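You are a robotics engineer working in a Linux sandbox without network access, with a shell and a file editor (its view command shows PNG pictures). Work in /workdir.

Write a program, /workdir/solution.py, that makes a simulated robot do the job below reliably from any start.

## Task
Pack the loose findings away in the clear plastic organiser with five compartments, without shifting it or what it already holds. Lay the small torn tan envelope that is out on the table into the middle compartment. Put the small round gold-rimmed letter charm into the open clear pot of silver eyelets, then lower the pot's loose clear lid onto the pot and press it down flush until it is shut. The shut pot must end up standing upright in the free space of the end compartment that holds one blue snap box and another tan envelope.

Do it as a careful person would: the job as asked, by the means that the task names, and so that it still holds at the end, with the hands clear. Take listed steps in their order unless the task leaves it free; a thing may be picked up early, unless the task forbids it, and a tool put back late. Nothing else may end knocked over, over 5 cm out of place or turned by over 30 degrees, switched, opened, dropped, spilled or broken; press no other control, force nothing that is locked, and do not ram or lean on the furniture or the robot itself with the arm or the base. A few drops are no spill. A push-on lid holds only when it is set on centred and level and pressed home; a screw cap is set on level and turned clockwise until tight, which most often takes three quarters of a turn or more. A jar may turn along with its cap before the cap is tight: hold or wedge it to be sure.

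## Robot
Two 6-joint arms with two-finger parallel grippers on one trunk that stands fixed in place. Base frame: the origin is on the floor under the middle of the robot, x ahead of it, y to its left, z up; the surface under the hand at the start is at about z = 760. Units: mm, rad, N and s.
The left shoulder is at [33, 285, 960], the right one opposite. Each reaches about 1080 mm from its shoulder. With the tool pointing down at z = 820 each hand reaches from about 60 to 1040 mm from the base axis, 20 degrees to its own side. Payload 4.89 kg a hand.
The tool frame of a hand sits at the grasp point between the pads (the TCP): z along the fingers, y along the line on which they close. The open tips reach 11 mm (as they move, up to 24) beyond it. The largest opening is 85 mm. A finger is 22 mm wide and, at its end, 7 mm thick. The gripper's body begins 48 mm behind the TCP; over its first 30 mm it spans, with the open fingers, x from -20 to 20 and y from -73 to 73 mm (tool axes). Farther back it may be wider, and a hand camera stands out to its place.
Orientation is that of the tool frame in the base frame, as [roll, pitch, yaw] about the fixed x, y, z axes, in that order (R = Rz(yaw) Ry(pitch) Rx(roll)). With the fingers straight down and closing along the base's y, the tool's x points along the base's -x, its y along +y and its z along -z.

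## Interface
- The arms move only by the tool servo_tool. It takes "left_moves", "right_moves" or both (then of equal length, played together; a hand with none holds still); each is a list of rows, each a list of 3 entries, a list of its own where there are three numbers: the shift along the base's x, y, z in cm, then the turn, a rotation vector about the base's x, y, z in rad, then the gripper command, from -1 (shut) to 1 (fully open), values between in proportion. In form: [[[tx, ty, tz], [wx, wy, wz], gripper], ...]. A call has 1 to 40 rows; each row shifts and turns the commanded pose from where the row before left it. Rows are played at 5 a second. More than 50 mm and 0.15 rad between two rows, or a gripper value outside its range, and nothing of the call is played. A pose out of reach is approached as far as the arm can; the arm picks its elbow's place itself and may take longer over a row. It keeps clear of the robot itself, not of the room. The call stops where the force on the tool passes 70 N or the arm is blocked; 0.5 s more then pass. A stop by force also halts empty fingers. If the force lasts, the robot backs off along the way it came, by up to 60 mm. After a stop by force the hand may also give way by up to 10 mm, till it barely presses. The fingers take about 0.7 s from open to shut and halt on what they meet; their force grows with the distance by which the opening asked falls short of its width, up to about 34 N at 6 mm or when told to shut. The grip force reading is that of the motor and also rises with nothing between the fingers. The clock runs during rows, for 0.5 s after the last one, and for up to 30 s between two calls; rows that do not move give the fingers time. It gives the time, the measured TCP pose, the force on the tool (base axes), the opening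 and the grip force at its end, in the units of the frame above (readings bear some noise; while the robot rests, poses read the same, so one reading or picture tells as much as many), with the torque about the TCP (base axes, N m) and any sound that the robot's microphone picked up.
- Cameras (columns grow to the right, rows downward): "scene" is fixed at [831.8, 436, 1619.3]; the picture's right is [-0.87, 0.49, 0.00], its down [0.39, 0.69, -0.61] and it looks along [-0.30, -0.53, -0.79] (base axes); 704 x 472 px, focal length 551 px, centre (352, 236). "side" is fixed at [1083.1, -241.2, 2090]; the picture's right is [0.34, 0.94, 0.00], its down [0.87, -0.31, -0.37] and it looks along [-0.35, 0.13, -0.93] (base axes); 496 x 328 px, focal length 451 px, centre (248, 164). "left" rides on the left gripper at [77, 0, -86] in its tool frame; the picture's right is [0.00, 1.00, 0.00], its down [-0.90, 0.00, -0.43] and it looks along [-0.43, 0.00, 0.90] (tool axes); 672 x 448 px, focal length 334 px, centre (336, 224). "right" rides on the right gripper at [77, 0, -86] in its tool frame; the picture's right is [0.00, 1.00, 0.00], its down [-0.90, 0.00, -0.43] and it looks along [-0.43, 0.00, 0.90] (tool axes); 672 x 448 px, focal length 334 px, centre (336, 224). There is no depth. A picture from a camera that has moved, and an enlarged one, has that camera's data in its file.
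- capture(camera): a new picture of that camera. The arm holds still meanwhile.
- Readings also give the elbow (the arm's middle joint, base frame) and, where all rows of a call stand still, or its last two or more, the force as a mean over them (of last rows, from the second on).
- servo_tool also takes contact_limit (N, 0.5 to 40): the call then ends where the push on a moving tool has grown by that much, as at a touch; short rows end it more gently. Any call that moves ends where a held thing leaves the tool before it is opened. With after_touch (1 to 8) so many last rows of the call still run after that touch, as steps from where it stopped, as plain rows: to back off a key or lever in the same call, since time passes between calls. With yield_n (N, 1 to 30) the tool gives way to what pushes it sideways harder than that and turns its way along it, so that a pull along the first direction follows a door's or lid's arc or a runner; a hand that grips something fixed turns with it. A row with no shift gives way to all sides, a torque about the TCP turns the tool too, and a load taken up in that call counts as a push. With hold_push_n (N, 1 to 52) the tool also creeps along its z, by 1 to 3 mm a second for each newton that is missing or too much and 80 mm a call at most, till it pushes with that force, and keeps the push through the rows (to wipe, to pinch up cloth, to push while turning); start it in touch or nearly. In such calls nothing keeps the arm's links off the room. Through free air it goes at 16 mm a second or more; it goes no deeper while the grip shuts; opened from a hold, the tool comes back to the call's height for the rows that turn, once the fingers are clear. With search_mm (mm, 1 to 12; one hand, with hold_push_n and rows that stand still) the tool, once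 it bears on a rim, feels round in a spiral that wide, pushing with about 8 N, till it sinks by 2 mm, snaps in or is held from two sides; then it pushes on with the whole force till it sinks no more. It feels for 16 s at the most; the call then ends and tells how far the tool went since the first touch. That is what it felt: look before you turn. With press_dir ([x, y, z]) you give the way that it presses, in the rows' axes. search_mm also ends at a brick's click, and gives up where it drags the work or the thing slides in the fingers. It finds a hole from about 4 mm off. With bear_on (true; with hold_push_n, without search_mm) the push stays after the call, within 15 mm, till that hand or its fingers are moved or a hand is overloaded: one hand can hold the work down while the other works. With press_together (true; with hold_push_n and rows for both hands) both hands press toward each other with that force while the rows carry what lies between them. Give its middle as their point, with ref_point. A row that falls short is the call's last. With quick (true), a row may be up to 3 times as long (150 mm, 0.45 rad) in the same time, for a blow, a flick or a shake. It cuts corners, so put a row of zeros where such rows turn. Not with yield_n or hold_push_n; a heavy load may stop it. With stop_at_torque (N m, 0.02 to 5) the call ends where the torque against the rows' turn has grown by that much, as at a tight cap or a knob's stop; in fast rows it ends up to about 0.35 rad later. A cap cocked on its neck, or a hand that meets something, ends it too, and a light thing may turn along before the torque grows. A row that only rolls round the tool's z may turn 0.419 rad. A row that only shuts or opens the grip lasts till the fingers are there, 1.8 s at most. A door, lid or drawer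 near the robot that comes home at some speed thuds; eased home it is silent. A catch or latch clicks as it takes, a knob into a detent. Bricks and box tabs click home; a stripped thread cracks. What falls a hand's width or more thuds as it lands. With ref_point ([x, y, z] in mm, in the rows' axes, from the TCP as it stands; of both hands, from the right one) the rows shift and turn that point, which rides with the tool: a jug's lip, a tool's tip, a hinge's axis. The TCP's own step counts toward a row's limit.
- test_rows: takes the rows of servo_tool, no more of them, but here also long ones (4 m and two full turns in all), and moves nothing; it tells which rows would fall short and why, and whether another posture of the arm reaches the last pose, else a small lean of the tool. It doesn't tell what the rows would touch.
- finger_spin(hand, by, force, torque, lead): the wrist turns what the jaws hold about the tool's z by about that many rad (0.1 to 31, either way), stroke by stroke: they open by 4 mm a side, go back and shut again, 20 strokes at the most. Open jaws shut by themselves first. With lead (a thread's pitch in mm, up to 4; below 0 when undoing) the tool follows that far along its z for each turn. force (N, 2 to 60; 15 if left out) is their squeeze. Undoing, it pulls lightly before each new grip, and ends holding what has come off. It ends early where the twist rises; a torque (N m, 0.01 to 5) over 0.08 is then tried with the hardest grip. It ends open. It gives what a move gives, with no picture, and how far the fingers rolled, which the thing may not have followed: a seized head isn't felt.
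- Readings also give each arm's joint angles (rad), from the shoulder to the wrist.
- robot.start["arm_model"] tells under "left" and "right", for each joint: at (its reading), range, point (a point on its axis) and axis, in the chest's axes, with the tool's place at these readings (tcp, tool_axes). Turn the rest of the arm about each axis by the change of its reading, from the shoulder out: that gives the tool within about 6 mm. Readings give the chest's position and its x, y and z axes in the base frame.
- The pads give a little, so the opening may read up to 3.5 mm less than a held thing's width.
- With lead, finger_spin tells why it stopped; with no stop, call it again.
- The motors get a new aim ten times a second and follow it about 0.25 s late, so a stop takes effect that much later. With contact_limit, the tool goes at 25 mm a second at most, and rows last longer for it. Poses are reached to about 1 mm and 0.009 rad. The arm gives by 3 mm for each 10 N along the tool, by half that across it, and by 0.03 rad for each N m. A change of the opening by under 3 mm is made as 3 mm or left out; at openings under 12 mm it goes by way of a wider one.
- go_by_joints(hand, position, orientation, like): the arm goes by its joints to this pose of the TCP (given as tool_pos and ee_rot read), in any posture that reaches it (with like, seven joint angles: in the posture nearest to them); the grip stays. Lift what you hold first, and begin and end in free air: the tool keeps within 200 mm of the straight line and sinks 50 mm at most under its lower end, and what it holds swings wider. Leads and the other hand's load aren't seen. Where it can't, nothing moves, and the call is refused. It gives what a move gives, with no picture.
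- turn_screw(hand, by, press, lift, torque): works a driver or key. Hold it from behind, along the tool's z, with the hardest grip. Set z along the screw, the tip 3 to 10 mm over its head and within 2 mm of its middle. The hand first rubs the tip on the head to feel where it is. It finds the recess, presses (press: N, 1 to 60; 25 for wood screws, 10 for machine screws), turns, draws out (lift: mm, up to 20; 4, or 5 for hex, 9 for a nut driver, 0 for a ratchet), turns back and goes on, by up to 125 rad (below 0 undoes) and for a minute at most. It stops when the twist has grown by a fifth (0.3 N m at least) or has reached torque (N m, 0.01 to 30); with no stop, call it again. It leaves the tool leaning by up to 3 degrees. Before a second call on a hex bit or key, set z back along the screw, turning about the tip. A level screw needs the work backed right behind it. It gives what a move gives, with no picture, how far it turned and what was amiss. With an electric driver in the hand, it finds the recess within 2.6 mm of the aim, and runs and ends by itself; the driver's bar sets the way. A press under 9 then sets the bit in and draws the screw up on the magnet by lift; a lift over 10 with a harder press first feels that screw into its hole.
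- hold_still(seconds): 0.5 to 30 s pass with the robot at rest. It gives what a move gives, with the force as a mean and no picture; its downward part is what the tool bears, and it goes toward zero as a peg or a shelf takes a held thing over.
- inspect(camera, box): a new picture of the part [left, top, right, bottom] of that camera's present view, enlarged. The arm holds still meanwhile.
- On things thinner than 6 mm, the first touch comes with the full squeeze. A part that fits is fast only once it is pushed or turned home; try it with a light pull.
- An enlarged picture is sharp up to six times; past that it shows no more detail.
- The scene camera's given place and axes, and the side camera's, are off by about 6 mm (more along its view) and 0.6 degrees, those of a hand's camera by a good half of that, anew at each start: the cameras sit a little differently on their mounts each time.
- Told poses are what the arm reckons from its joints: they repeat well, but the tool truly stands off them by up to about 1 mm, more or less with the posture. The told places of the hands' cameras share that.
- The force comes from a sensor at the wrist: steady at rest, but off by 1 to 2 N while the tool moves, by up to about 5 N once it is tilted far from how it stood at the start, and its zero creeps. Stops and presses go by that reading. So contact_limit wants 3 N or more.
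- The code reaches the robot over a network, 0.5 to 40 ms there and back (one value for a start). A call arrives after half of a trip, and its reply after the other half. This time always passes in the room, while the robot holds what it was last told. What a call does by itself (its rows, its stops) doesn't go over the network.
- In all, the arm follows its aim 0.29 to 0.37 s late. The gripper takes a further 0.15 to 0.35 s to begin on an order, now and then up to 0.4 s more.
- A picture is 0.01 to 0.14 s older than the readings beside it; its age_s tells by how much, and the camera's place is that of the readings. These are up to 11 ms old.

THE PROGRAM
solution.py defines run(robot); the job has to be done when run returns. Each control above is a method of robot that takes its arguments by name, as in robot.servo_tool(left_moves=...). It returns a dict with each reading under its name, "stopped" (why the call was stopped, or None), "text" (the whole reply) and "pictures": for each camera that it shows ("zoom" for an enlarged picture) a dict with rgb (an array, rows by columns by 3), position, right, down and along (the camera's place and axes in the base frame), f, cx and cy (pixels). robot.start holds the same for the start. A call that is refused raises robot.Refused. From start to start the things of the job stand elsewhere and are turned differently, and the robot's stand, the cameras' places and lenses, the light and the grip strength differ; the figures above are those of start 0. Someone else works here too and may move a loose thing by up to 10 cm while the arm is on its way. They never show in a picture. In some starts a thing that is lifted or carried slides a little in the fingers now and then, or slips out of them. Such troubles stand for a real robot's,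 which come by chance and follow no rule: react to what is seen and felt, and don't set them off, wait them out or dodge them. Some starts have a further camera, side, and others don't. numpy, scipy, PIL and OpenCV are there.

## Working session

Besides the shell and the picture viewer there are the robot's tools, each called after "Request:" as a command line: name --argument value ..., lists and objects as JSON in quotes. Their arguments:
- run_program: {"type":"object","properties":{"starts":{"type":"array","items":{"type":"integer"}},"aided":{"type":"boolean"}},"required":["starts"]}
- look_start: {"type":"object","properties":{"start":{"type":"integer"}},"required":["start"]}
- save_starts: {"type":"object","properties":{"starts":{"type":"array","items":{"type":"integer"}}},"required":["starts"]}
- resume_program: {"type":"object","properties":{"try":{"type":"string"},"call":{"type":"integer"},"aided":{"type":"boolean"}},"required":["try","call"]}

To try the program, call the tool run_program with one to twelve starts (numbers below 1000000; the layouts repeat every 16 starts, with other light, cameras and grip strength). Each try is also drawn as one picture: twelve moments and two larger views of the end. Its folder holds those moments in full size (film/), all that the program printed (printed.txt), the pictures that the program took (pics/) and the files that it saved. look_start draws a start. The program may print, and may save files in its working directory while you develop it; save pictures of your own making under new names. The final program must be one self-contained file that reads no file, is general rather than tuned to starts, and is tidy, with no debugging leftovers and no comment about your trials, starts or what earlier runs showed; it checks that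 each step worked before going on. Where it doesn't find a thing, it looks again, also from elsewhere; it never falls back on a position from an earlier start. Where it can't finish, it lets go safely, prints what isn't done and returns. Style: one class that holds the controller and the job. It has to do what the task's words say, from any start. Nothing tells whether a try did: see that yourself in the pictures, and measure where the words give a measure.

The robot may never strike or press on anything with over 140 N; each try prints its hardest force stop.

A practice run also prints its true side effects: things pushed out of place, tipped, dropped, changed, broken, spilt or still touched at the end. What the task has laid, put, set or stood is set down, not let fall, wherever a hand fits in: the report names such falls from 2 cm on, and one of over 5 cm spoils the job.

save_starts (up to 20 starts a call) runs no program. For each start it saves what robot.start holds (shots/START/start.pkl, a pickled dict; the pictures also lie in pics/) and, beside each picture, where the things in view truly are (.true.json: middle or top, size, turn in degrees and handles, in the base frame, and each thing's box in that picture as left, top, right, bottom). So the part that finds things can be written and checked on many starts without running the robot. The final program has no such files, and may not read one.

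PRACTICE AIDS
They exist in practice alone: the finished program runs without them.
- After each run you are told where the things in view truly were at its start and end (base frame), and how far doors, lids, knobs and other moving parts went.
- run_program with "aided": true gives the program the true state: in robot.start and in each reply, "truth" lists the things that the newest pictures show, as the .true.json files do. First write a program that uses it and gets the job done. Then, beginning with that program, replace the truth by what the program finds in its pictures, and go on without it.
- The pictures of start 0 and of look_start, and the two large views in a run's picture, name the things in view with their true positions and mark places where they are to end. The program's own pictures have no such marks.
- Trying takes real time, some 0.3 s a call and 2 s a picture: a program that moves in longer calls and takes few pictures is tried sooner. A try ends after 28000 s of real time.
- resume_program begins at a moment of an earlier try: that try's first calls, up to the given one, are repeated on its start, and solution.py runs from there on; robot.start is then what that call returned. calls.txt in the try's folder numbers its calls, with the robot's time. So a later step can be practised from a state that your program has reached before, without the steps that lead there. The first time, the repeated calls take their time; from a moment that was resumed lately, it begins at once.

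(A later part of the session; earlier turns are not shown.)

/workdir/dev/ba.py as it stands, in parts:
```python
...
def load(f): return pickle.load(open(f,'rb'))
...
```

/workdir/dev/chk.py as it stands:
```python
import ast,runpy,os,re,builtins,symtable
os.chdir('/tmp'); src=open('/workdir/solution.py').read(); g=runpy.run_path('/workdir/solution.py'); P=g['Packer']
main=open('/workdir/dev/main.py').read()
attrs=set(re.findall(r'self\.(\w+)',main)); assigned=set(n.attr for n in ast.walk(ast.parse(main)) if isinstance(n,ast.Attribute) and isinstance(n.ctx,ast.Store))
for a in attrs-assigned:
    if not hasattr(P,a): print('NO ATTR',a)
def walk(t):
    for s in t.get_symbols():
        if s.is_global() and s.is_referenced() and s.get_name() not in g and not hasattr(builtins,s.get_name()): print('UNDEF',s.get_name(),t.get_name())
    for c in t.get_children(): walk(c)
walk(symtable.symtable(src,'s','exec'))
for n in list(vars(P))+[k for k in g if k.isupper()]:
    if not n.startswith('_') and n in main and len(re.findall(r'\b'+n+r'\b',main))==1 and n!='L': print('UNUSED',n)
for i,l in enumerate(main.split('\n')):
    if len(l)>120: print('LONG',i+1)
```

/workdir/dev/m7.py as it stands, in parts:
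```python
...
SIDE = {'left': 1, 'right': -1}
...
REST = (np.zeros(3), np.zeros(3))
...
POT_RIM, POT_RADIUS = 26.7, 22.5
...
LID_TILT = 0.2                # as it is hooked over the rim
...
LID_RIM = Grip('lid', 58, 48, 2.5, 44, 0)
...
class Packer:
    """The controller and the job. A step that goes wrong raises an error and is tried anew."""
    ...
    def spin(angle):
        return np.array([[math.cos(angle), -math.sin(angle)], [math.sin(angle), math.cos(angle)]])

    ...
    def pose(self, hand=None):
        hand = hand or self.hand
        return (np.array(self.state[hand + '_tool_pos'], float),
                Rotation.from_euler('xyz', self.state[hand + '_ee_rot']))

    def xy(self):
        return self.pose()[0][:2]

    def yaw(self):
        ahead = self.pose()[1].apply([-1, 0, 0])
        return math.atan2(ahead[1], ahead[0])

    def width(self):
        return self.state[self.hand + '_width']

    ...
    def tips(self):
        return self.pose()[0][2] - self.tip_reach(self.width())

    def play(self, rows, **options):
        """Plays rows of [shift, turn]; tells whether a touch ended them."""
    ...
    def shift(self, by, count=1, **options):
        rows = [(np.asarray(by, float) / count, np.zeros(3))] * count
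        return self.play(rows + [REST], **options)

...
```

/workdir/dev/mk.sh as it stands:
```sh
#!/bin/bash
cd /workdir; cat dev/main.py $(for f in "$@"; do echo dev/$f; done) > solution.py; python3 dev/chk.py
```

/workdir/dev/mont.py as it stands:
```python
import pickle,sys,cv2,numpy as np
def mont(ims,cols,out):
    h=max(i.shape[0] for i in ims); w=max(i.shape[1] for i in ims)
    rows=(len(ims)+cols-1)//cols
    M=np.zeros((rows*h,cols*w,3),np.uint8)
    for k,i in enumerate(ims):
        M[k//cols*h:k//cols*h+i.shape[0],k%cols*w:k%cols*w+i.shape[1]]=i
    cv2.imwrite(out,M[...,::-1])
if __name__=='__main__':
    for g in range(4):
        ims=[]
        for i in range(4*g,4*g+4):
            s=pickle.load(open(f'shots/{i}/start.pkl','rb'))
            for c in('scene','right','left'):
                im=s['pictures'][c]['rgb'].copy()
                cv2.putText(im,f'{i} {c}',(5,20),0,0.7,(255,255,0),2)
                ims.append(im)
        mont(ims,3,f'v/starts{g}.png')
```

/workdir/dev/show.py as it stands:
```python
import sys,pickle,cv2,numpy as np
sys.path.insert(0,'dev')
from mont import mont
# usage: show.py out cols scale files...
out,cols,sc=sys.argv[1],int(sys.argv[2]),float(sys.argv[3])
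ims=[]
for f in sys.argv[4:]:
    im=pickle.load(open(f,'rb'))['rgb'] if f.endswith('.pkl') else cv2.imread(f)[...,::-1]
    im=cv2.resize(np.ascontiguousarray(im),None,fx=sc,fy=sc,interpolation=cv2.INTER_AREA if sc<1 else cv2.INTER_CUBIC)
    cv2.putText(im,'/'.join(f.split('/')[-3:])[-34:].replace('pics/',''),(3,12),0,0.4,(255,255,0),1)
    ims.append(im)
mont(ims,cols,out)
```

Request:
run_program --starts '[122,123,124,125,126,127,128,129,130,131,132,133]'

```text
start 122: the program ran to its end; ended at 375 s after 203 calls; force stops 0; side effects: none; picture: runs/051_start122/film.png
truly, at the start (base frame, mm): torn envelope middle [600.0, 350.0, 765.0], turned -121.0 degrees; organiser third bay top [848.0, 99.0, 762.0], turned -90.0 degrees; letter charm middle [815.0, -83.0, 761.0], turned -112.0 degrees; eyelet pot middle [589.0, -313.0, 773.0], turned -18.0 degrees; organiser fifth bay top [848.0, -9.0, 762.0], turned -90.0 degrees; eyelet dish middle [850.0, -430.0, 772.0], turned -90.0 degrees; setting mat middle [830.0, -235.0, 761.0], turned -89.0 degrees; eyelet pot lid middle [653.0, 20.0, 762.0], turned -90.0 degrees; gem jar lid middle [779.0, 153.0, 782.0], turned -90.0 degrees; brass button middle [786.0, 225.0, 774.0], turned -70.0 degrees; navy button middle [787.0, 211.0, 774.0], turned -70.0 degrees; purple gem jar middle [792.0, 153.0, 782.0], turned -90.0 degrees; brad box middle [800.0, 212.0, 767.0], turned -90.0 degrees; topaz gem jar middle [812.0, 153.0, 782.0], turned -90.0 degrees; cream button middle [811.0, 212.0, 774.0], turned -70.0 degrees; maroon button middle [810.0, 231.0, 774.0], turned -70.0 degrees
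truly, at the end (base frame, mm): torn envelope middle [836.0, 99.0, 769.0], turned -89.0 degrees; organiser third bay top [848.0, 99.0, 762.0], turned -90.0 degrees; letter charm middle [796.0, -11.0, 775.0], turned 10.0 degrees; eyelet pot middle [795.0, -9.0, 775.0], turned -18.0 degrees; organiser fifth bay top [848.0, -9.0, 762.0], turned -90.0 degrees
truly, parts that move: teal setter grip slides from 0 (shut) to 40 (open) mm: -0 at the start, -0 to -0 on the way, -0 at the end; yellow setter grip slides from 0 (shut) to 40 (open) mm: -0 at the start, -0 to -0 on the way, -0 at the end; press lever turns from -48 (shut) to 1 (open) degrees: -48 at the start, -48 to -48 on the way, -48 at the end; organiser lid turns from 0 (shut) to 144 (open) degrees: 144.1 at the start, 144.1 to 144.1 on the way, 144.1 at the end; bead scale tare button slides from 0 (shut) to 2 (open) mm: -0 at the start, -0 to -0 on the way, -0 at the end
lay the envelope into the middle compartment: the fingers missed the envelope
lay the envelope into the middle compartment: the envelope slipped out of the fingers
put the charm into the pot: the charm slipped out of the fingers
All is packed.

start 123: the program ran to its end; ended at 515 s after 310 calls; force stops 0; side effects: none; picture: runs/051_start123/film.png
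truly, at the start (base frame, mm): torn envelope middle [460.0, 310.0, 765.0], turned 64.0 degrees; organiser third bay top [798.0, 149.0, 762.0], turned -90.0 degrees; letter charm middle [687.0, 39.0, 761.0], turned 151.0 degrees; eyelet pot middle [478.0, 116.0, 773.0], turned 30.0 degrees; organiser fifth bay top [798.0, 41.0, 762.0], turned -90.0 degrees; maroon button middle [760.0, 281.0, 774.0], turned -70.0 degrees; navy button middle [737.0, 261.0, 774.0], turned -70.0 degrees; press lever middle [851.0, 640.0, 902.0], turned to -48.0 degrees (shut -48.0, open 1.0); cream button middle [761.0, 262.0, 774.0], turned -70.0 degrees; brad box middle [750.0, 262.0, 767.0], turned -90.0 degrees; seed bead bag middle [834.0, 262.0, 788.0], turned -90.0 degrees; gem jar lid middle [729.0, 203.0, 782.0], turned -90.0 degrees; purple gem jar middle [742.0, 203.0, 782.0], turned -90.0 degrees; leaf charm packet middle [825.0, 261.0, 768.0], turned -90.0 degrees; red eyelet setter middle [924.0, 258.0, 842.0], turned -90.0 degrees; topaz gem jar middle [762.0, 203.0, 782.0], turned -90.0 degrees
truly, at the end (base frame, mm): torn envelope middle [781.0, 148.0, 769.0], turned 90.0 degrees; organiser third bay top [798.0, 149.0, 762.0], turned -90.0 degrees; letter charm middle [555.0, 88.0, 773.0], turned 160.0 degrees; eyelet pot middle [556.0, 91.0, 773.0], turned 30.0 degrees; organiser fifth bay top [798.0, 41.0, 762.0], turned -90.0 degrees
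truly, parts that move: press lever turns from -48 (shut) to 1 (open) degrees: -48 at the start, -48 to -48 on the way, -48 at the end; teal setter grip slides from 0 (shut) to 40 (open) mm: -0 at the start, -0 to -0 on the way, -0 at the end; yellow setter grip slides from 0 (shut) to 40 (open) mm: -0 at the start, -0 to -0 on the way, -0 at the end; organiser lid turns from 0 (shut) to 144 (open) degrees: 144.1 at the start, 144.1 to 144.1 on the way, 144.1 at the end; red setter grip slides from 0 (shut) to 40 (open) mm: -0 at the start, -0 to -0 on the way, -0 at the end
shut the pot: the lid does not go onto the pot
shut the pot: the lid lay askew on the pot
shut the pot: the lid lay askew on the pot
shut the pot: the lid lay askew on the pot
shut the pot: the lid lay askew on the pot
shut the pot: the lid lay askew on the pot
shut the pot: the lid lay askew on the pot
shut the pot: the lid lay askew on the pot
shut the pot: the lid lay askew on the pot
shut the pot: the lid lay askew on the pot
shut the pot: the lid lay askew on the pot
shut the pot: the lid lay askew on the pot
Not done: shut the pot; stand the pot in the end compartment

start 124: the program ran to its end; ended at 292 s after 167 calls; force stops 0; side effects: none; picture: runs/051_start124/film.png
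truly, at the start (base frame, mm): torn envelope middle [570.0, 227.0, 765.0], turned -16.0 degrees; organiser third bay top [798.0, 99.0, 762.0], turned -90.0 degrees; letter charm middle [545.0, 11.0, 761.0], turned 77.0 degrees; eyelet pot middle [506.0, 113.0, 773.0], turned -39.0 degrees; organiser fifth bay top [798.0, -9.0, 762.0], turned -90.0 degrees; eyelet pot lid middle [603.0, 20.0, 762.0], turned -90.0 degrees; setting mat middle [780.0, -235.0, 761.0], turned -89.0 degrees; pewter flower snap box middle [805.0, -12.0, 773.0], turned -90.0 degrees; gold star snap box middle [757.0, 45.0, 773.0], turned -91.0 degrees; brass button middle [736.0, 225.0, 774.0], turned -70.0 degrees; maroon button middle [760.0, 231.0, 774.0], turned -70.0 degrees; gem jar lid middle [729.0, 153.0, 782.0], turned -90.0 degrees; brad box middle [750.0, 212.0, 767.0], turned -90.0 degrees; cream button middle [761.0, 212.0, 774.0], turned -70.0 degrees; black button middle [771.0, 231.0, 773.0], turned -70.0 degrees; moonstone envelope middle [849.0, -11.0, 777.0], turned -90.0 degrees
truly, at the end (base frame, mm): torn envelope middle [785.0, 97.0, 769.0], turned -89.0 degrees; organiser third bay top [798.0, 99.0, 762.0], turned -90.0 degrees; letter charm middle [741.0, -6.0, 777.0], turned 87.0 degrees; eyelet pot middle [745.0, -9.0, 775.0], turned -39.0 degrees; organiser fifth bay top [798.0, -9.0, 762.0], turned -90.0 degrees
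truly, parts that move: yellow setter grip slides from 0 (shut) to 40 (open) mm: -0 at the start, -0 to -0 on the way, -0 at the end; teal setter grip slides from 0 (shut) to 40 (open) mm: -0 at the start, -0 to -0 on the way, -0 at the end; red setter grip slides from 0 (shut) to 40 (open) mm: -0 at the start, -0 to -0 on the way, -0 at the end; organiser lid turns from 0 (shut) to 144 (open) degrees: 144.1 at the start, 144.1 to 144.1 on the way, 144.1 at the end
All is packed.

start 125: the program ran to its end; ended at 342 s after 196 calls; force stops 0; side effects: none; picture: runs/051_start125/film.png
truly, at the start (base frame, mm): torn envelope middle [476.0, -11.0, 765.0], turned 38.0 degrees; organiser third bay top [798.0, 99.0, 762.0], turned -90.0 degrees; letter charm middle [613.0, -314.0, 761.0], turned -83.0 degrees; eyelet pot middle [490.0, -186.0, 773.0], turned 70.0 degrees; organiser fifth bay top [798.0, -9.0, 762.0], turned -90.0 degrees; eyelet dish middle [800.0, -430.0, 772.0], turned -90.0 degrees; setting mat middle [780.0, -235.0, 761.0], turned -89.0 degrees; eyelet pot lid middle [603.0, 20.0, 762.0], turned -90.0 degrees; gem jar lid middle [729.0, 153.0, 782.0], turned -90.0 degrees; purple gem jar middle [742.0, 153.0, 782.0], turned -90.0 degrees; topaz gem jar middle [762.0, 153.0, 782.0], turned -90.0 degrees; brass button middle [736.0, 225.0, 774.0], turned -70.0 degrees; gold star snap box middle [757.0, 45.0, 773.0], turned -91.0 degrees; ribbon slide middle [757.0, 98.0, 763.0], turned -90.0 degrees; cream button middle [761.0, 212.0, 774.0], turned -70.0 degrees; brad box middle [750.0, 212.0, 767.0], turned -90.0 degrees
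truly, at the end (base frame, mm): torn envelope middle [784.0, 101.0, 769.0], turned 91.0 degrees; organiser third bay top [798.0, 99.0, 762.0], turned -90.0 degrees; letter charm middle [743.0, -12.0, 776.0], turned -64.0 degrees; eyelet pot middle [746.0, -9.0, 775.0], turned 68.0 degrees; organiser fifth bay top [798.0, -9.0, 762.0], turned -90.0 degrees
truly, parts that move: yellow setter grip slides from 0 (shut) to 40 (open) mm: -0 at the start, -0 to -0 on the way, -0 at the end; teal setter grip slides from 0 (shut) to 40 (open) mm: -0 at the start, -0 to -0 on the way, -0 at the end; red setter grip slides from 0 (shut) to 40 (open) mm: -0 at the start, -0 to -0 on the way, -0 at the end; organiser lid turns from 0 (shut) to 144 (open) degrees: 144.1 at the start, 144.1 to 144.1 on the way, 144.1 at the end
lay the envelope into the middle compartment: the fingers missed the envelope
All is packed.

start 126: the program ran to its end; ended at 340 s after 201 calls; force stops 0; side effects: none; picture: runs/051_start126/film.png
truly, at the start (base frame, mm): torn envelope middle [715.0, 331.0, 765.0], turned -165.0 degrees; organiser third bay top [798.0, 99.0, 762.0], turned -90.0 degrees; letter charm middle [621.0, -172.0, 761.0], turned -3.0 degrees; eyelet pot middle [485.0, -260.0, 773.0], turned -25.0 degrees; organiser fifth bay top [798.0, -9.0, 762.0], turned -90.0 degrees; gem jar lid middle [729.0, 153.0, 782.0], turned -90.0 degrees; brass button middle [736.0, 225.0, 774.0], turned -70.0 degrees; navy button middle [737.0, 211.0, 774.0], turned -70.0 degrees; purple gem jar middle [742.0, 153.0, 782.0], turned -90.0 degrees; maroon button middle [760.0, 231.0, 774.0], turned -70.0 degrees; brad box middle [750.0, 212.0, 767.0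], turned -90.0 degrees; cream button middle [761.0, 212.0, 774.0], turned -70.0 degrees; topaz gem jar middle [762.0, 153.0, 782.0], turned -90.0 degrees; eyelet pot lid middle [603.0, 20.0, 762.0], turned -90.0 degrees; black button middle [771.0, 231.0, 773.0], turned -70.0 degrees; amber gem jar middle [782.0, 153.0, 782.0], turned -90.0 degrees
truly, at the end (base frame, mm): torn envelope middle [785.0, 98.0, 769.0], turned -89.0 degrees; organiser third bay top [798.0, 99.0, 762.0], turned -90.0 degrees; letter charm middle [746.0, -7.0, 776.0], turned 26.0 degrees; eyelet pot middle [747.0, -11.0, 775.0], turned -28.0 degrees; organiser fifth bay top [798.0, -9.0, 762.0], turned -90.0 degrees
truly, parts that move: yellow setter grip slides from 0 (shut) to 40 (open) mm: -0 at the start, -0 to -0 on the way, -0 at the end; teal setter grip slides from 0 (shut) to 40 (open) mm: -0 at the start, -0 to -0 on the way, -0 at the end; red setter grip slides from 0 (shut) to 40 (open) mm: -0 at the start, -0 to -0 on the way, -0 at the end; organiser lid turns from 0 (shut) to 144 (open) degrees: 144.1 at the start, 144.1 to 144.1 on the way, 144.1 at the end; press lever turns from -48 (shut) to 1 (open) degrees: -48 at the start, -48 to -48 on the way, -48 at the end
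put the charm into the pot: the fingers missed the charm
All is packed.

start 127: the program ran to its end; ended at 386 s after 223 calls; force stops 0; side effects: none; picture: runs/051_start127/film.png
truly, at the start (base frame, mm): torn envelope middle [544.0, 99.0, 765.0], turned 133.0 degrees; organiser third bay top [748.0, 99.0, 762.0], turned -90.0 degrees; letter charm middle [498.0, -359.0, 761.0], turned -93.0 degrees; eyelet pot middle [413.0, -111.0, 773.0], turned 25.0 degrees; organiser fifth bay top [748.0, -9.0, 762.0], turned -90.0 degrees; gem jar lid middle [679.0, 153.0, 782.0], turned -90.0 degrees; purple gem jar middle [692.0, 153.0, 782.0], turned -90.0 degrees; brass button middle [686.0, 225.0, 774.0], turned -70.0 degrees; topaz gem jar middle [712.0, 153.0, 782.0], turned -90.0 degrees; green button middle [699.0, 232.0, 774.0], turned -70.0 degrees; cream button middle [711.0, 212.0, 774.0], turned -70.0 degrees; maroon button middle [710.0, 231.0, 774.0], turned -70.0 degrees; brad box middle [700.0, 212.0, 767.0], turned -90.0 degrees; amber gem jar middle [732.0, 153.0, 782.0], turned -90.0 degrees; black button middle [721.0, 231.0, 773.0], turned -70.0 degrees; mauve gem jar middle [752.0, 153.0, 782.0], turned -90.0 degrees
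truly, at the end (base frame, mm): torn envelope middle [731.0, 99.0, 769.0], turned 90.0 degrees; organiser third bay top [748.0, 99.0, 762.0], turned -90.0 degrees; letter charm middle [692.0, -11.0, 776.0], turned -101.0 degrees; eyelet pot middle [695.0, -10.0, 775.0], turned 25.0 degrees; organiser fifth bay top [748.0, -9.0, 762.0], turned -90.0 degrees
truly, parts that move: yellow setter grip slides from 0 (shut) to 40 (open) mm: -0 at the start, -0 to -0 on the way, -0 at the end; organiser lid turns from 0 (shut) to 144 (open) degrees: 144.1 at the start, 144.1 to 144.1 on the way, 144.1 at the end; red setter grip slides from 0 (shut) to 40 (open) mm: -0 at the start, -0 to -0 on the way, -0 at the end; teal setter grip slides from 0 (shut) to 40 (open) mm: -0 at the start, -0 to -0 on the way, -0 at the end; bead scale tare button slides from 0 (shut) to 2 (open) mm: -0 at the start, -0 to -0 on the way, -0 at the end
lay the envelope into the middle compartment: the envelope slipped out of the fingers
lay the envelope into the middle compartment: stopped in row 13 (left hand): the held thing left the tool; the commanded pose is now the measured one
All is packed.

start 128: the program ran to its end; ended at 296 s after 171 calls; force stops 0; side effects: none; picture: runs/051_start128/film.png
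truly, at the start (base frame, mm): torn envelope middle [640.0, 207.0, 765.0], turned -179.0 degrees; organiser third bay top [848.0, 49.0, 762.0], turned -90.0 degrees; letter charm middle [665.0, -416.0, 761.0], turned 137.0 degrees; eyelet pot middle [651.0, -109.0, 773.0], turned 40.0 degrees; organiser fifth bay top [848.0, -59.0, 762.0], turned -90.0 degrees; brass button middle [786.0, 175.0, 774.0], turned -70.0 degrees; gem jar lid middle [779.0, 103.0, 782.0], turned -90.0 degrees; purple gem jar middle [792.0, 103.0, 782.0], turned -90.0 degrees; maroon button middle [810.0, 182.0, 774.0], turned -70.0 degrees; brad box middle [799.0, 162.0, 767.0], turned -90.0 degrees; cream button middle [811.0, 162.0, 774.0], turned -70.0 degrees; black button middle [821.0, 182.0, 773.0], turned -70.0 degrees; topaz gem jar middle [812.0, 103.0, 782.0], turned -90.0 degrees; eyelet pot lid middle [653.0, -30.0, 762.0], turned -90.0 degrees; amber gem jar middle [832.0, 103.0, 782.0], turned -90.0 degrees; ribbon slide middle [807.0, 48.0, 763.0], turned -90.0 degrees
truly, at the end (base frame, mm): torn envelope middle [834.0, 51.0, 769.0], turned 93.0 degrees; organiser third bay top [848.0, 49.0, 762.0], turned -90.0 degrees; letter charm middle [795.0, -64.0, 776.0], turned 139.0 degrees; eyelet pot middle [796.0, -59.0, 775.0], turned 40.0 degrees; organiser fifth bay top [848.0, -59.0, 762.0], turned -90.0 degrees
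truly, parts that move: yellow setter grip slides from 0 (shut) to 40 (open) mm: -0 at the start, -0 to -0 on the way, -0 at the end; teal setter grip slides from 0 (shut) to 40 (open) mm: -0 at the start, -0 to -0 on the way, -0 at the end; bead scale tare button slides from 0 (shut) to 2 (open) mm: -0 at the start, -0 to -0 on the way, -0 at the end; organiser lid turns from 0 (shut) to 144 (open) degrees: 144.1 at the start, 144.1 to 144.1 on the way, 144.1 at the end
All is packed.

start 129: the program ran to its end; ended at 314 s after 172 calls; force stops 0; side effects: none; picture: runs/051_start129/film.png
truly, at the start (base frame, mm): torn envelope middle [489.0, 112.0, 765.0], turned -169.0 degrees; organiser third bay top [798.0, 99.0, 762.0], turned -90.0 degrees; letter charm middle [458.0, -351.0, 761.0], turned 69.0 degrees; eyelet pot middle [669.0, -41.0, 773.0], turned -94.0 degrees; organiser fifth bay top [798.0, -9.0, 762.0], turned -90.0 degrees; eyelet dish middle [800.0, -430.0, 772.0], turned -90.0 degrees; setting mat middle [780.0, -235.0, 761.0], turned -89.0 degrees; eyelet pot lid middle [603.0, 20.0, 762.0], turned -90.0 degrees; purple gem jar middle [742.0, 153.0, 782.0], turned -90.0 degrees; topaz gem jar middle [762.0, 153.0, 782.0], turned -90.0 degrees; brad box middle [750.0, 212.0, 767.0], turned -90.0 degrees; cream button middle [761.0, 212.0, 774.0], turned -70.0 degrees; maroon button middle [760.0, 231.0, 774.0], turned -70.0 degrees; black button middle [771.0, 231.0, 773.0], turned -70.0 degrees; amber gem jar middle [782.0, 153.0, 782.0], turned -90.0 degrees; ribbon slide middle [757.0, 98.0, 763.0], turned -90.0 degrees
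truly, at the end (base frame, mm): torn envelope middle [786.0, 99.0, 769.0], turned -89.0 degrees; organiser third bay top [798.0, 99.0, 762.0], turned -90.0 degrees; letter charm middle [749.0, -10.0, 775.0], turned 91.0 degrees; eyelet pot middle [745.0, -11.0, 775.0], turned -93.0 degrees; organiser fifth bay top [798.0, -9.0, 762.0], turned -90.0 degrees
truly, parts that move: yellow setter grip slides from 0 (shut) to 40 (open) mm: -0 at the start, -0 to -0 on the way, -0 at the end; teal setter grip slides from 0 (shut) to 40 (open) mm: -0 at the start, -0 to -0 on the way, -0 at the end; red setter grip slides from 0 (shut) to 40 (open) mm: -0 at the start, -0 to -0 on the way, -0 at the end; organiser lid turns from 0 (shut) to 144 (open) degrees: 144.1 at the start, 144.1 to 144.1 on the way, 144.1 at the end; bead scale tare button slides from 0 (shut) to 2 (open) mm: -0 at the start, -0 to -0 on the way, -0 at the end
All is packed.

start 130: the program ran to its end; ended at 306 s after 171 calls; force stops 0; side effects: none; picture: runs/051_start130/film.png
truly, at the start (base frame, mm): torn envelope middle [482.0, 39.0, 765.0], turned 165.0 degrees; organiser third bay top [748.0, 49.0, 762.0], turned -90.0 degrees; letter charm middle [437.0, -176.0, 761.0], turned 97.0 degrees; eyelet pot middle [415.0, -224.0, 773.0], turned 90.0 degrees; organiser fifth bay top [748.0, -59.0, 762.0], turned -90.0 degrees; gem jar lid middle [679.0, 103.0, 782.0], turned -90.0 degrees; purple gem jar middle [692.0, 103.0, 782.0], turned -90.0 degrees; setting mat middle [730.0, -285.0, 761.0], turned -88.0 degrees; eyelet pot lid middle [553.0, -30.0, 762.0], turned -90.0 degrees; topaz gem jar middle [712.0, 103.0, 782.0], turned -90.0 degrees;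 navy button middle [687.0, 161.0, 774.0], turned -70.0 degrees; brass button middle [686.0, 175.0, 774.0], turned -70.0 degrees; amber gem jar middle [732.0, 103.0, 782.0], turned -90.0 degrees; cream button middle [711.0, 162.0, 774.0], turned -70.0 degrees; green button middle [699.0, 182.0, 774.0], turned -70.0 degrees; brad box middle [699.0, 162.0, 767.0], turned -90.0 degrees
truly, at the end (base frame, mm): torn envelope middle [731.0, 49.0, 769.0], turned 88.0 degrees; organiser third bay top [748.0, 49.0, 762.0], turned -90.0 degrees; letter charm middle [695.0, -63.0, 776.0], turned 115.0 degrees; eyelet pot middle [696.0, -58.0, 775.0], turned 87.0 degrees; organiser fifth bay top [748.0, -59.0, 762.0], turned -90.0 degrees; press lever middle [801.0, 540.0, 902.0], turned to -48.0 degrees (shut -48.0, open 1.0)
truly, parts that move: press lever turns from -48 (shut) to 1 (open) degrees: -48 at the start, -48 to -48 on the way, -48 at the end; yellow setter grip slides from 0 (shut) to 40 (open) mm: -0 at the start, -0 to -0 on the way, -0 at the end; organiser lid turns from 0 (shut) to 144 (open) degrees: 144.1 at the start, 144.1 to 144.1 on the way, 144.1 at the end; red setter grip slides from 0 (shut) to 40 (open) mm: -0 at the start, -0 to -0 on the way, -0 at the end; teal setter grip slides from 0 (shut) to 40 (open) mm: -0 at the start, -0 to -0 on the way, -0 at the end
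All is packed.

start 131: the program ran to its end; ended at 327 s after 189 calls; force stops 0; side effects: none; picture: runs/051_start131/film.png
truly, at the start (base frame, mm): torn envelope middle [685.0, 340.0, 765.0], turned -30.0 degrees; organiser third bay top [798.0, 149.0, 762.0], turned -90.0 degrees; letter charm middle [590.0, -232.0, 761.0], turned 22.0 degrees; eyelet pot middle [498.0, 41.0, 773.0], turned -109.0 degrees; organiser fifth bay top [798.0, 41.0, 762.0], turned -90.0 degrees; brass button middle [736.0, 275.0, 774.0], turned -70.0 degrees; navy button middle [737.0, 261.0, 774.0], turned -70.0 degrees; green button middle [749.0, 282.0, 774.0], turned -70.0 degrees; gem jar lid middle [729.0, 203.0, 782.0], turned -90.0 degrees; maroon button middle [760.0, 282.0, 774.0], turned -70.0 degrees; brad box middle [749.0, 262.0, 767.0], turned -90.0 degrees; cream button middle [761.0, 262.0, 774.0], turned -70.0 degrees; purple gem jar middle [742.0, 203.0, 782.0], turned -90.0 degrees; black button middle [771.0, 282.0, 773.0], turned -70.0 degrees; topaz gem jar middle [762.0, 203.0, 782.0], turned -90.0 degrees; eyelet pot lid middle [603.0, 70.0, 762.0], turned -90.0 degrees
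truly, at the end (base frame, mm): torn envelope middle [786.0, 149.0, 769.0], turned -89.0 degrees; organiser third bay top [798.0, 149.0, 762.0], turned -90.0 degrees; letter charm middle [745.0, 44.0, 776.0], turned 37.0 degrees; eyelet pot middle [745.0, 41.0, 775.0], turned -121.0 degrees; organiser fifth bay top [798.0, 41.0, 762.0], turned -90.0 degrees
truly, parts that move: teal setter grip slides from 0 (shut) to 40 (open) mm: -0 at the start, -0 to -0 on the way, -0 at the end; yellow setter grip slides from 0 (shut) to 40 (open) mm: -0 at the start, -0 to -0 on the way, -0 at the end; organiser lid turns from 0 (shut) to 144 (open) degrees: 144.1 at the start, 144.1 to 144.1 on the way, 144.1 at the end; red setter grip slides from 0 (shut) to 40 (open) mm: -0 at the start, -0 to -0 on the way, -0 at the end
lay the envelope into the middle compartment: the fingers missed the envelope
All is packed.

start 132: the program ran to its end; ended at 304 s after 165 calls; force stops 0; side effects: none; picture: runs/051_start132/film.png
truly, at the start (base frame, mm): torn envelope middle [543.0, 198.0, 765.0], turned -150.0 degrees; organiser third bay top [748.0, 99.0, 762.0], turned -90.0 degrees; letter charm middle [610.0, -116.0, 761.0], turned 41.0 degrees; eyelet pot middle [535.0, -336.0, 773.0], turned 47.0 degrees; organiser fifth bay top [748.0, -9.0, 762.0], turned -90.0 degrees; gem jar lid middle [679.0, 153.0, 782.0], turned -90.0 degrees; purple gem jar middle [692.0, 153.0, 782.0], turned -90.0 degrees; navy button middle [687.0, 211.0, 774.0], turned -70.0 degrees; brass button middle [686.0, 225.0, 774.0], turned -70.0 degrees; topaz gem jar middle [712.0, 153.0, 782.0], turned -90.0 degrees; eyelet pot lid middle [553.0, 20.0,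 762.0], turned -90.0 degrees; brad box middle [700.0, 212.0, 767.0], turned -90.0 degrees; cream button middle [711.0, 212.0, 774.0], turned -70.0 degrees; maroon button middle [710.0, 231.0, 774.0], turned -70.0 degrees; amber gem jar middle [732.0, 153.0, 782.0], turned -90.0 degrees; black button middle [721.0, 231.0, 773.0], turned -70.0 degrees
truly, at the end (base frame, mm): torn envelope middle [737.0, 98.0, 769.0], turned -89.0 degrees; organiser third bay top [748.0, 99.0, 762.0], turned -90.0 degrees; letter charm middle [694.0, -11.0, 776.0], turned 54.0 degrees; eyelet pot middle [697.0, -9.0, 775.0], turned 46.0 degrees; organiser fifth bay top [748.0, -9.0, 762.0], turned -90.0 degrees
truly, parts that move: yellow setter grip slides from 0 (shut) to 40 (open) mm: -0 at the start, -0 to -0 on the way, -0 at the end; organiser lid turns from 0 (shut) to 144 (open) degrees: 144.1 at the start, 144.1 to 144.1 on the way, 144.1 at the end; red setter grip slides from 0 (shut) to 40 (open) mm: -0 at the start, -0 to -0 on the way, -0 at the end; teal setter grip slides from 0 (shut) to 40 (open) mm: -0 at the start, -0 to -0 on the way, -0 at the end; bead scale tare button slides from 0 (shut) to 2 (open) mm: -0 at the start, -0 to -0 on the way, -0 at the end
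All is packed.

start 133: the program ran to its end; ended at 314 s after 171 calls; force stops 0; side effects: none; picture: runs/051_start133/film.png
truly, at the start (base frame, mm): torn envelope middle [508.0, -14.0, 765.0], turned -141.0 degrees; organiser third bay top [798.0, 49.0, 762.0], turned -90.0 degrees; letter charm middle [483.0, -156.0, 761.0], turned 131.0 degrees; eyelet pot middle [656.0, -310.0, 773.0], turned 14.0 degrees; organiser fifth bay top [798.0, -59.0, 762.0], turned -90.0 degrees; eyelet pot lid middle [603.0, -30.0, 762.0], turned -90.0 degrees; gem jar lid middle [729.0, 103.0, 782.0], turned -90.0 degrees; purple gem jar middle [742.0, 103.0, 782.0], turned -90.0 degrees; topaz gem jar middle [762.0, 103.0, 782.0], turned -90.0 degrees; navy button middle [737.0, 161.0, 774.0], turned -70.0 degrees; jet button middle [728.0, 183.0, 773.0], turned -70.0 degrees; brass button middle [736.0, 175.0, 774.0], turned -70.0 degrees; gold star snap box middle [757.0, -5.0, 773.0], turned -91.0 degrees; ribbon slide middle [757.0, 48.0, 763.0], turned -90.0 degrees; amber gem jar middle [782.0, 103.0, 782.0], turned -90.0 degrees; green button middle [749.0, 182.0, 774.0], turned -70.0 degrees
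truly, at the end (base frame, mm): torn envelope middle [785.0, 49.0, 769.0], turned -89.0 degrees; organiser third bay top [798.0, 49.0, 762.0], turned -90.0 degrees; letter charm middle [740.0, -60.0, 776.0], turned 110.0 degrees; eyelet pot middle [746.0, -59.0, 775.0], turned -9.0 degrees; organiser fifth bay top [798.0, -59.0, 762.0], turned -90.0 degrees
truly, parts that move: yellow setter grip slides from 0 (shut) to 40 (open) mm: -0 at the start, -0 to -0 on the way, -0 at the end; organiser lid turns from 0 (shut) to 144 (open) degrees: 144.1 at the start, 144.1 to 144.1 on the way, 144.1 at the end; teal setter grip slides from 0 (shut) to 40 (open) mm: -0 at the start, -0 to -0 on the way, -0 at the end
All is packed.
```

```bash
cd /workdir && cp solution.py dev/good_051.py; python3 - <<E
import json,glob
out=[]
for f in sorted(glob.glob('runs/051_start123/pics/*.json'))[30:80]:
    n=int(f.split('/')[-1][:3]); j=json.load(open(f)); out.append(f"{n}:{[round(v) for v in j['position']]}")
print(' '.join(out))
E
```

```text
85:[727, 123, 1046] 88:[726, 122, 966] 90:[681, 4, 985] 92:[665, 40, 946] 95:[449, 114, 1236] 96:[449, 114, 1236] 98:[450, 116, 940] 99:[450, 116, 940] 101:[623, 17, 1236] 102:[623, 17, 1236] 105:[658, 39, 940] 106:[658, 40, 940] 119:[399, 116, 907] 125:[450, 117, 953] 126:[450, 117, 953] 129:[449, 116, 954] 130:[449, 116, 954] 133:[573, 67, 1249] 134:[573, 67, 1249] 136:[571, 71, 954] 137:[571, 71, 954] 150:[400, 116, 904] 151:[400, 116, 904] 163:[449, 116, 950] 165:[529, 117, 950] 167:[508, 94, 949] 168:[508, 94, 949] 182:[513, 90, 949] 183:[513, 90, 949] 198:[515, 91, 950] 200:[535, 96, 950] 201:[535, 96, 950] 215:[515, 92, 950] 216:[516, 92, 949] 230:[517, 91, 949] 232:[535, 96, 950] 233:[535, 96, 950] 247:[516, 91, 949] 249:[534, 95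, 949] 250:[534, 95, 949] 264:[516, 91, 950] 266:[532, 96, 950] 267:[532, 96, 950] 281:[516, 91, 950] 283:[533, 97, 949] 284:[533, 97, 949] 298:[515, 91, 950] 300:[536, 96, 950] 301:[536, 96, 950] 315:[516, 92, 949]
```

```bash
cd /workdir && python3 dev/show.py /tmp/m2.png 4 0.7 runs/051_start123/pics/{137,150,151,163,167,168,182,183,198,201,216,233}_zoom.png
```

```text
(no output)
```

View /tmp/m2.png

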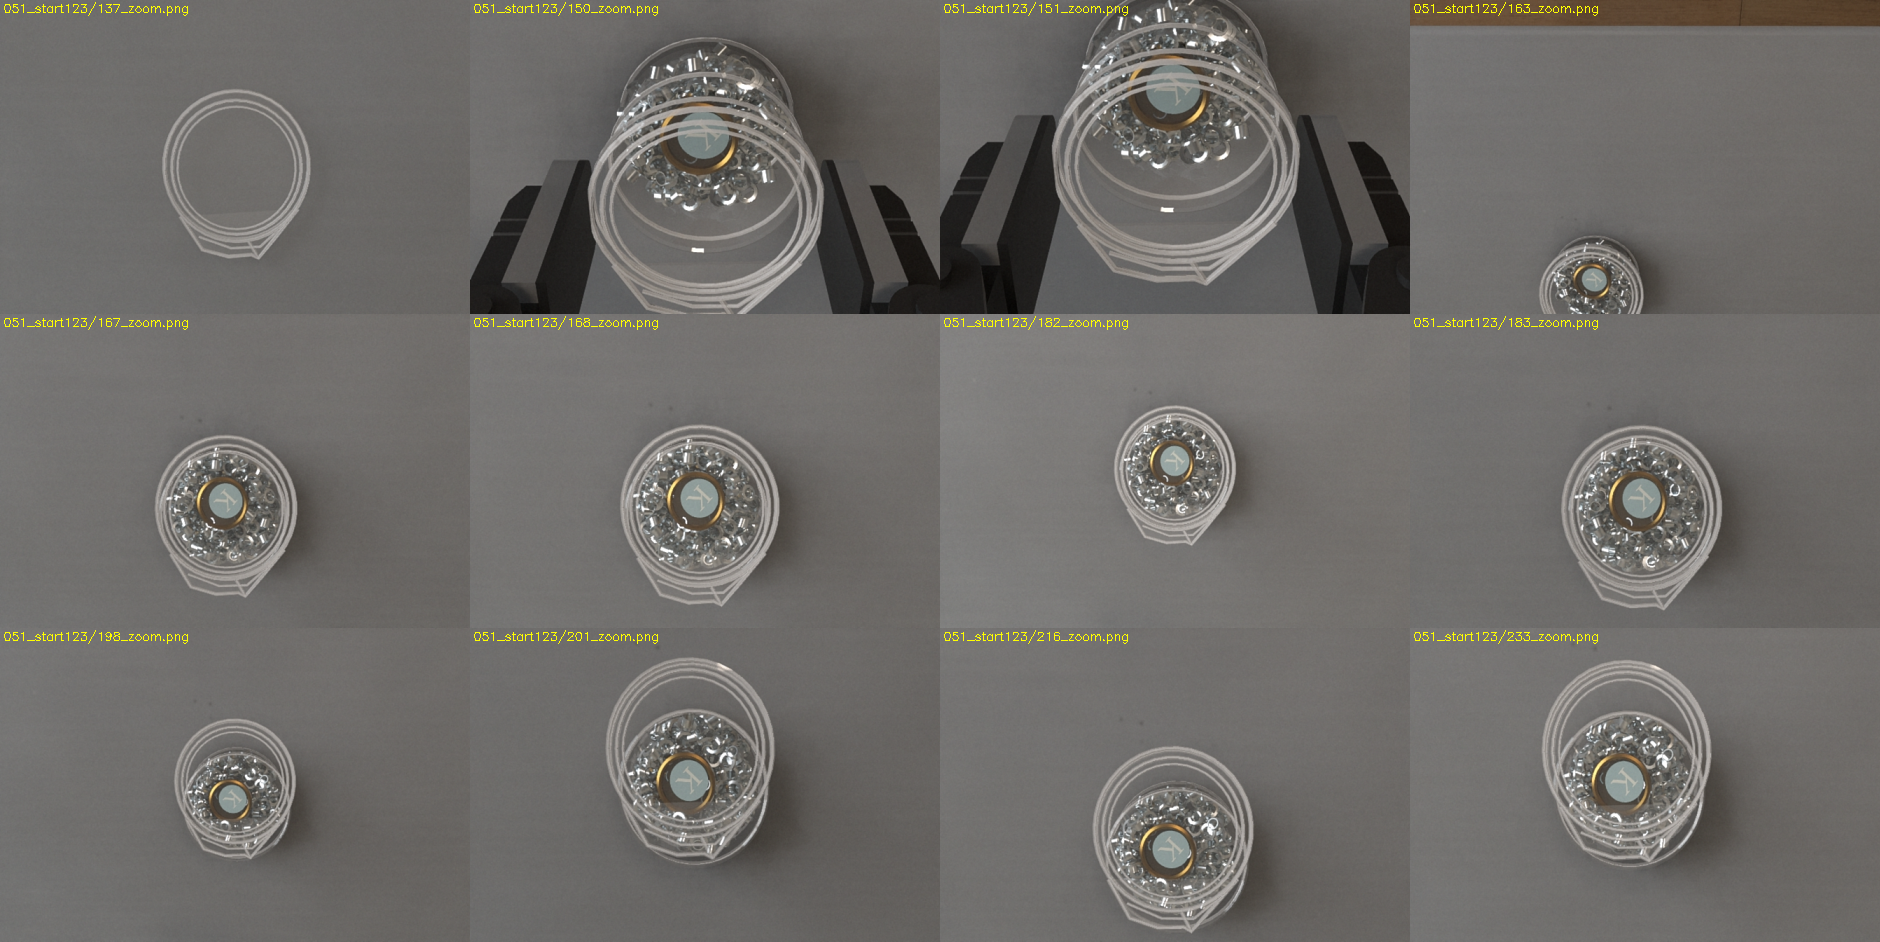

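```bash
cd /workdir && python3 - <<'E'
import glob,re
for f in sorted(glob.glob('runs/0[23]*/log.txt')):
    L=open(f).read().split('\n'); out=[]; felt=None
    for i,l in enumerate(L):
        if ' pick lid ' in l and '-> None' in l:
            j=[x for x in L[i-5:i] if 'jaws 44' in x]
            felt=float(re.search(r'\] ([\d.]+) w',j[-1]).group(1)) if j else None
        if re.search(r'shift 5 ->',l) and felt and i+1<len(L) and re.search(r'shift 5 ->',L[i-1]):
            t=lambda s: float(re.search(r'\] ([\d.]+) w',s).group(1))
            out.append(f"{t(L[i-1])-felt:.1f}/{t(l)-felt:.1f}{'' if 'True' in l else 'n'}{'' if 'jaws' in L[i+1] else 'F'}")
    if out: print(f[5:8]+f[14:16],' '.join(out),end=' | ')
E
sed -n 128,150p runs/051_start123/calls.txt | tr '\n' ';'
```

```text
(no output)
```

```bash
cd /workdir && sed -n 150,180p runs/051_start123/calls.txt | sed 's/ s servo_tool/m/; s/ s inspect/i/' | tr '\n' ';'; for s in 112 115 117; do echo; echo == $s; sed -n 105,175p runs/045_start$s/calls.txt | sed 's/ s servo_tool/m/; s/ s inspect/i/' | tr '\n' ';'; done
```

```text
150 269.8m;151 271.6m;152 273.2m;153 274.7m;154 275.9m;155 275.9i;156 276.1i;157 282.6m;158 284.3m;159 285.3m;160 287.4m;161 289.2m;162 290.8m;163 291.8m;164 293.3m;165 295.3m;166 296.9m;167 298.6m;168 299.8m;169 299.8i;170 301.0m;171 301.0i;172 301.1i;173 306.4m;174 308.1m;175 309.1m;176 311.1m;177 313.0m;178 314.8m;179 315.8m;180 317.3m;
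== 112
105 195.5m;106 198.8m;107 200.4m;108 201.5m;109 203.0m;110 204.7m;111 205.8m;112 208.4m;113 210.3m;114 210.3i;115 211.7m;116 213.4m;117 214.9m;118 216.2m;119 216.2i;120 216.3i;121 218.0m;122 219.1m;123 219.1i;124 219.2i;125 224.8m;126 224.8i;127 224.9i;128 227.8m;129 227.8i;130 227.9i;131 229.9m;132 231.6m;133 232.7m;134 235.8m;135 237.5m;136 238.6m;137 240.3m;138 242.7m;139 243.8m;140 245.0m;141 246.9m;142 246.9i;143 247.0i;144 249.6m;145 251.7m;146 254.3m;147 255.6m;148 257.5m;149 261.0m;150 262.7m;151 264.6m;152 265.9m;153 265.9i;154 266.0i;155 272.7m;156 272.7i;157 272.9i;158 274.5m;159 275.8m;160 276.9m;161 280.0m;162 281.9m;163 283.0m;164 284.7m;165 286.4m;166 287.5m;167 288.8m;168 290.6m;169 290.7i;170 290.8i;171 292.9m;172 294.8m;173 297.5m;174 298.8m;175 300.5m;
== 115
105 188.9i;106 189.0i;107 196.1m;108 196.1i;109 196.2i;110 199.3m;111 199.3i;112 199.5i;113 201.7m;114 203.4m;115 204.4m;116 207.6m;117 209.3m;118 210.3m;119 212.0m;120 213.8m;121 214.8m;122 216.2m;123 218.0m;124 218.1i;125 219.4m;126 219.4i;127 219.6i;128 221.3m;129 221.3i;130 223.7m;131 225.5m;132 228.2m;133 229.5m;134 231.3m;135 234.8m;136 236.4m;137 238.2m;138 239.3m;139 239.3i;140 239.5i;141 245.4m;142 245.4i;143 245.6i;144 247.1m;145 248.3m;146 249.4m;147 252.4m;148 254.5m;149 255.5m;150 256.9m;151 258.8m;152 259.8m;153 261.0m;154 262.8m;155 262.9i;156 262.9i;157 265.2m;158 267.1m;159 269.8m;160 270.9m;161 272.6m;162 274.0m;163 275.2m;164 275.2i;165 275.4i;166 281.5m;167 283.5m;168 285.9m;169 288.9m;170 290.2m;171 291.2m;172 293.8m;173 293.9i;174 297.0m;175 297.0i;
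== 117
105 204.3m;106 207.4m;107 209.3m;108 210.4m;109 211.9m;110 213.6m;111 214.9m;112 217.1m;113 219.0m;114 219.0i;115 220.6m;116 222.3m;117 223.8m;118 225.1m;119 225.2i;120 225.2i;121 227.0m;122 228.1m;123 228.1i;124 228.2i;125 237.2m;126 237.2i;127 237.4i;128 240.4m;129 240.4i;130 240.6i;131 243.0m;132 244.7m;133 245.8m;134 248.9m;135 251.0m;136 252.1m;137 253.8m;138 255.5m;139 256.8m;140 259.4m;141 261.3m;142 261.4i;143 261.5i;144 263.9m;145 265.9m;146 268.6m;147 269.8m;148 271.7m;149 275.1m;150 276.8m;151 278.7m;152 280.2m;153 280.2i;154 280.4i;155 286.2m;156 286.2i;157 286.4i;158 288.1m;159 289.4m;160 290.5m;161 293.6m;162 295.6m;163 296.6m;164 298.1m;165 299.8m;166 301.1m;167 302.4m;168 304.2m;169 304.3i;170 304.4i;171 306.7m;172 308.6m;173 311.2m;174 312.5m;175 313.9m;
```

```bash
cd /workdir && cat > dev/x5.py <<'E'

def run(robot):
    pics={h:robot.capture(camera=h)['pictures'][h] for h in SIDE}
    st=dict(robot.hold_still(seconds=0.5)); st['pictures']=pics
    st['arm_model']={h:{'point':[[60,420*SIDE[h],0]]} for h in SIDE}; st['chest position']=[0,0,960]
    robot.start=st
    self=Packer(robot); self.hand='right'; self.opening['right']=44; self.load=LID_RIM
    def say(t): print(t,self.xy().round(1),round(self.tips()-760,1),self.state['right_force'],self.state['right_torque'],round(self.width(),1))
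    def tr():
        o=robot.inspect(camera='right',box=[226,200,446,347])
        print([(t['name'],t['centre'],t.get('tilt')) for t in o.get('truth',[]) if 'eyelet pot' in t['name']])
    say('start'); print('yaw',round(self.yaw(),2)); tr()
    rim=786.7
    for k in range(3):
        ahead = np.r_[self.spin(self.yaw())[:, 0], 0]
        tilt, still = LID_TILT * np.cross(ahead, [0, 0, 1]), np.zeros(3)
        edge = np.r_[self.xy(), self.tips()] - POT_RADIUS * ahead - self.pose()[0]
        way = np.r_[0,0, rim + 3 - self.tips()] - 2.5 * ahead
        self.play([(np.r_[0,0,3.],still)]+[((way-[0,0,3]) / 3, tilt / 3)] * 3 + [REST], ref_point=edge.tolist())
        self.shift([0, 0, -6.5], 5, contact_limit=3); say('hook')
        draw, level = [(1.5 * ahead, still)] * 3, [(0.4 * ahead, -tilt / 5)] * 5
        self.play([([0, 0, 0.7], still), *draw, *level, REST], ref_point=Rotation.from_rotvec(tilt).apply(edge).tolist()); say('level')
        self.shift([0, 0, -5], 5, contact_limit=4); say('test'); tr()
        if self.tips()<rim-1.2: break
E
dev/mk.sh dbg.py x5.py
```

```text
(no output)
```

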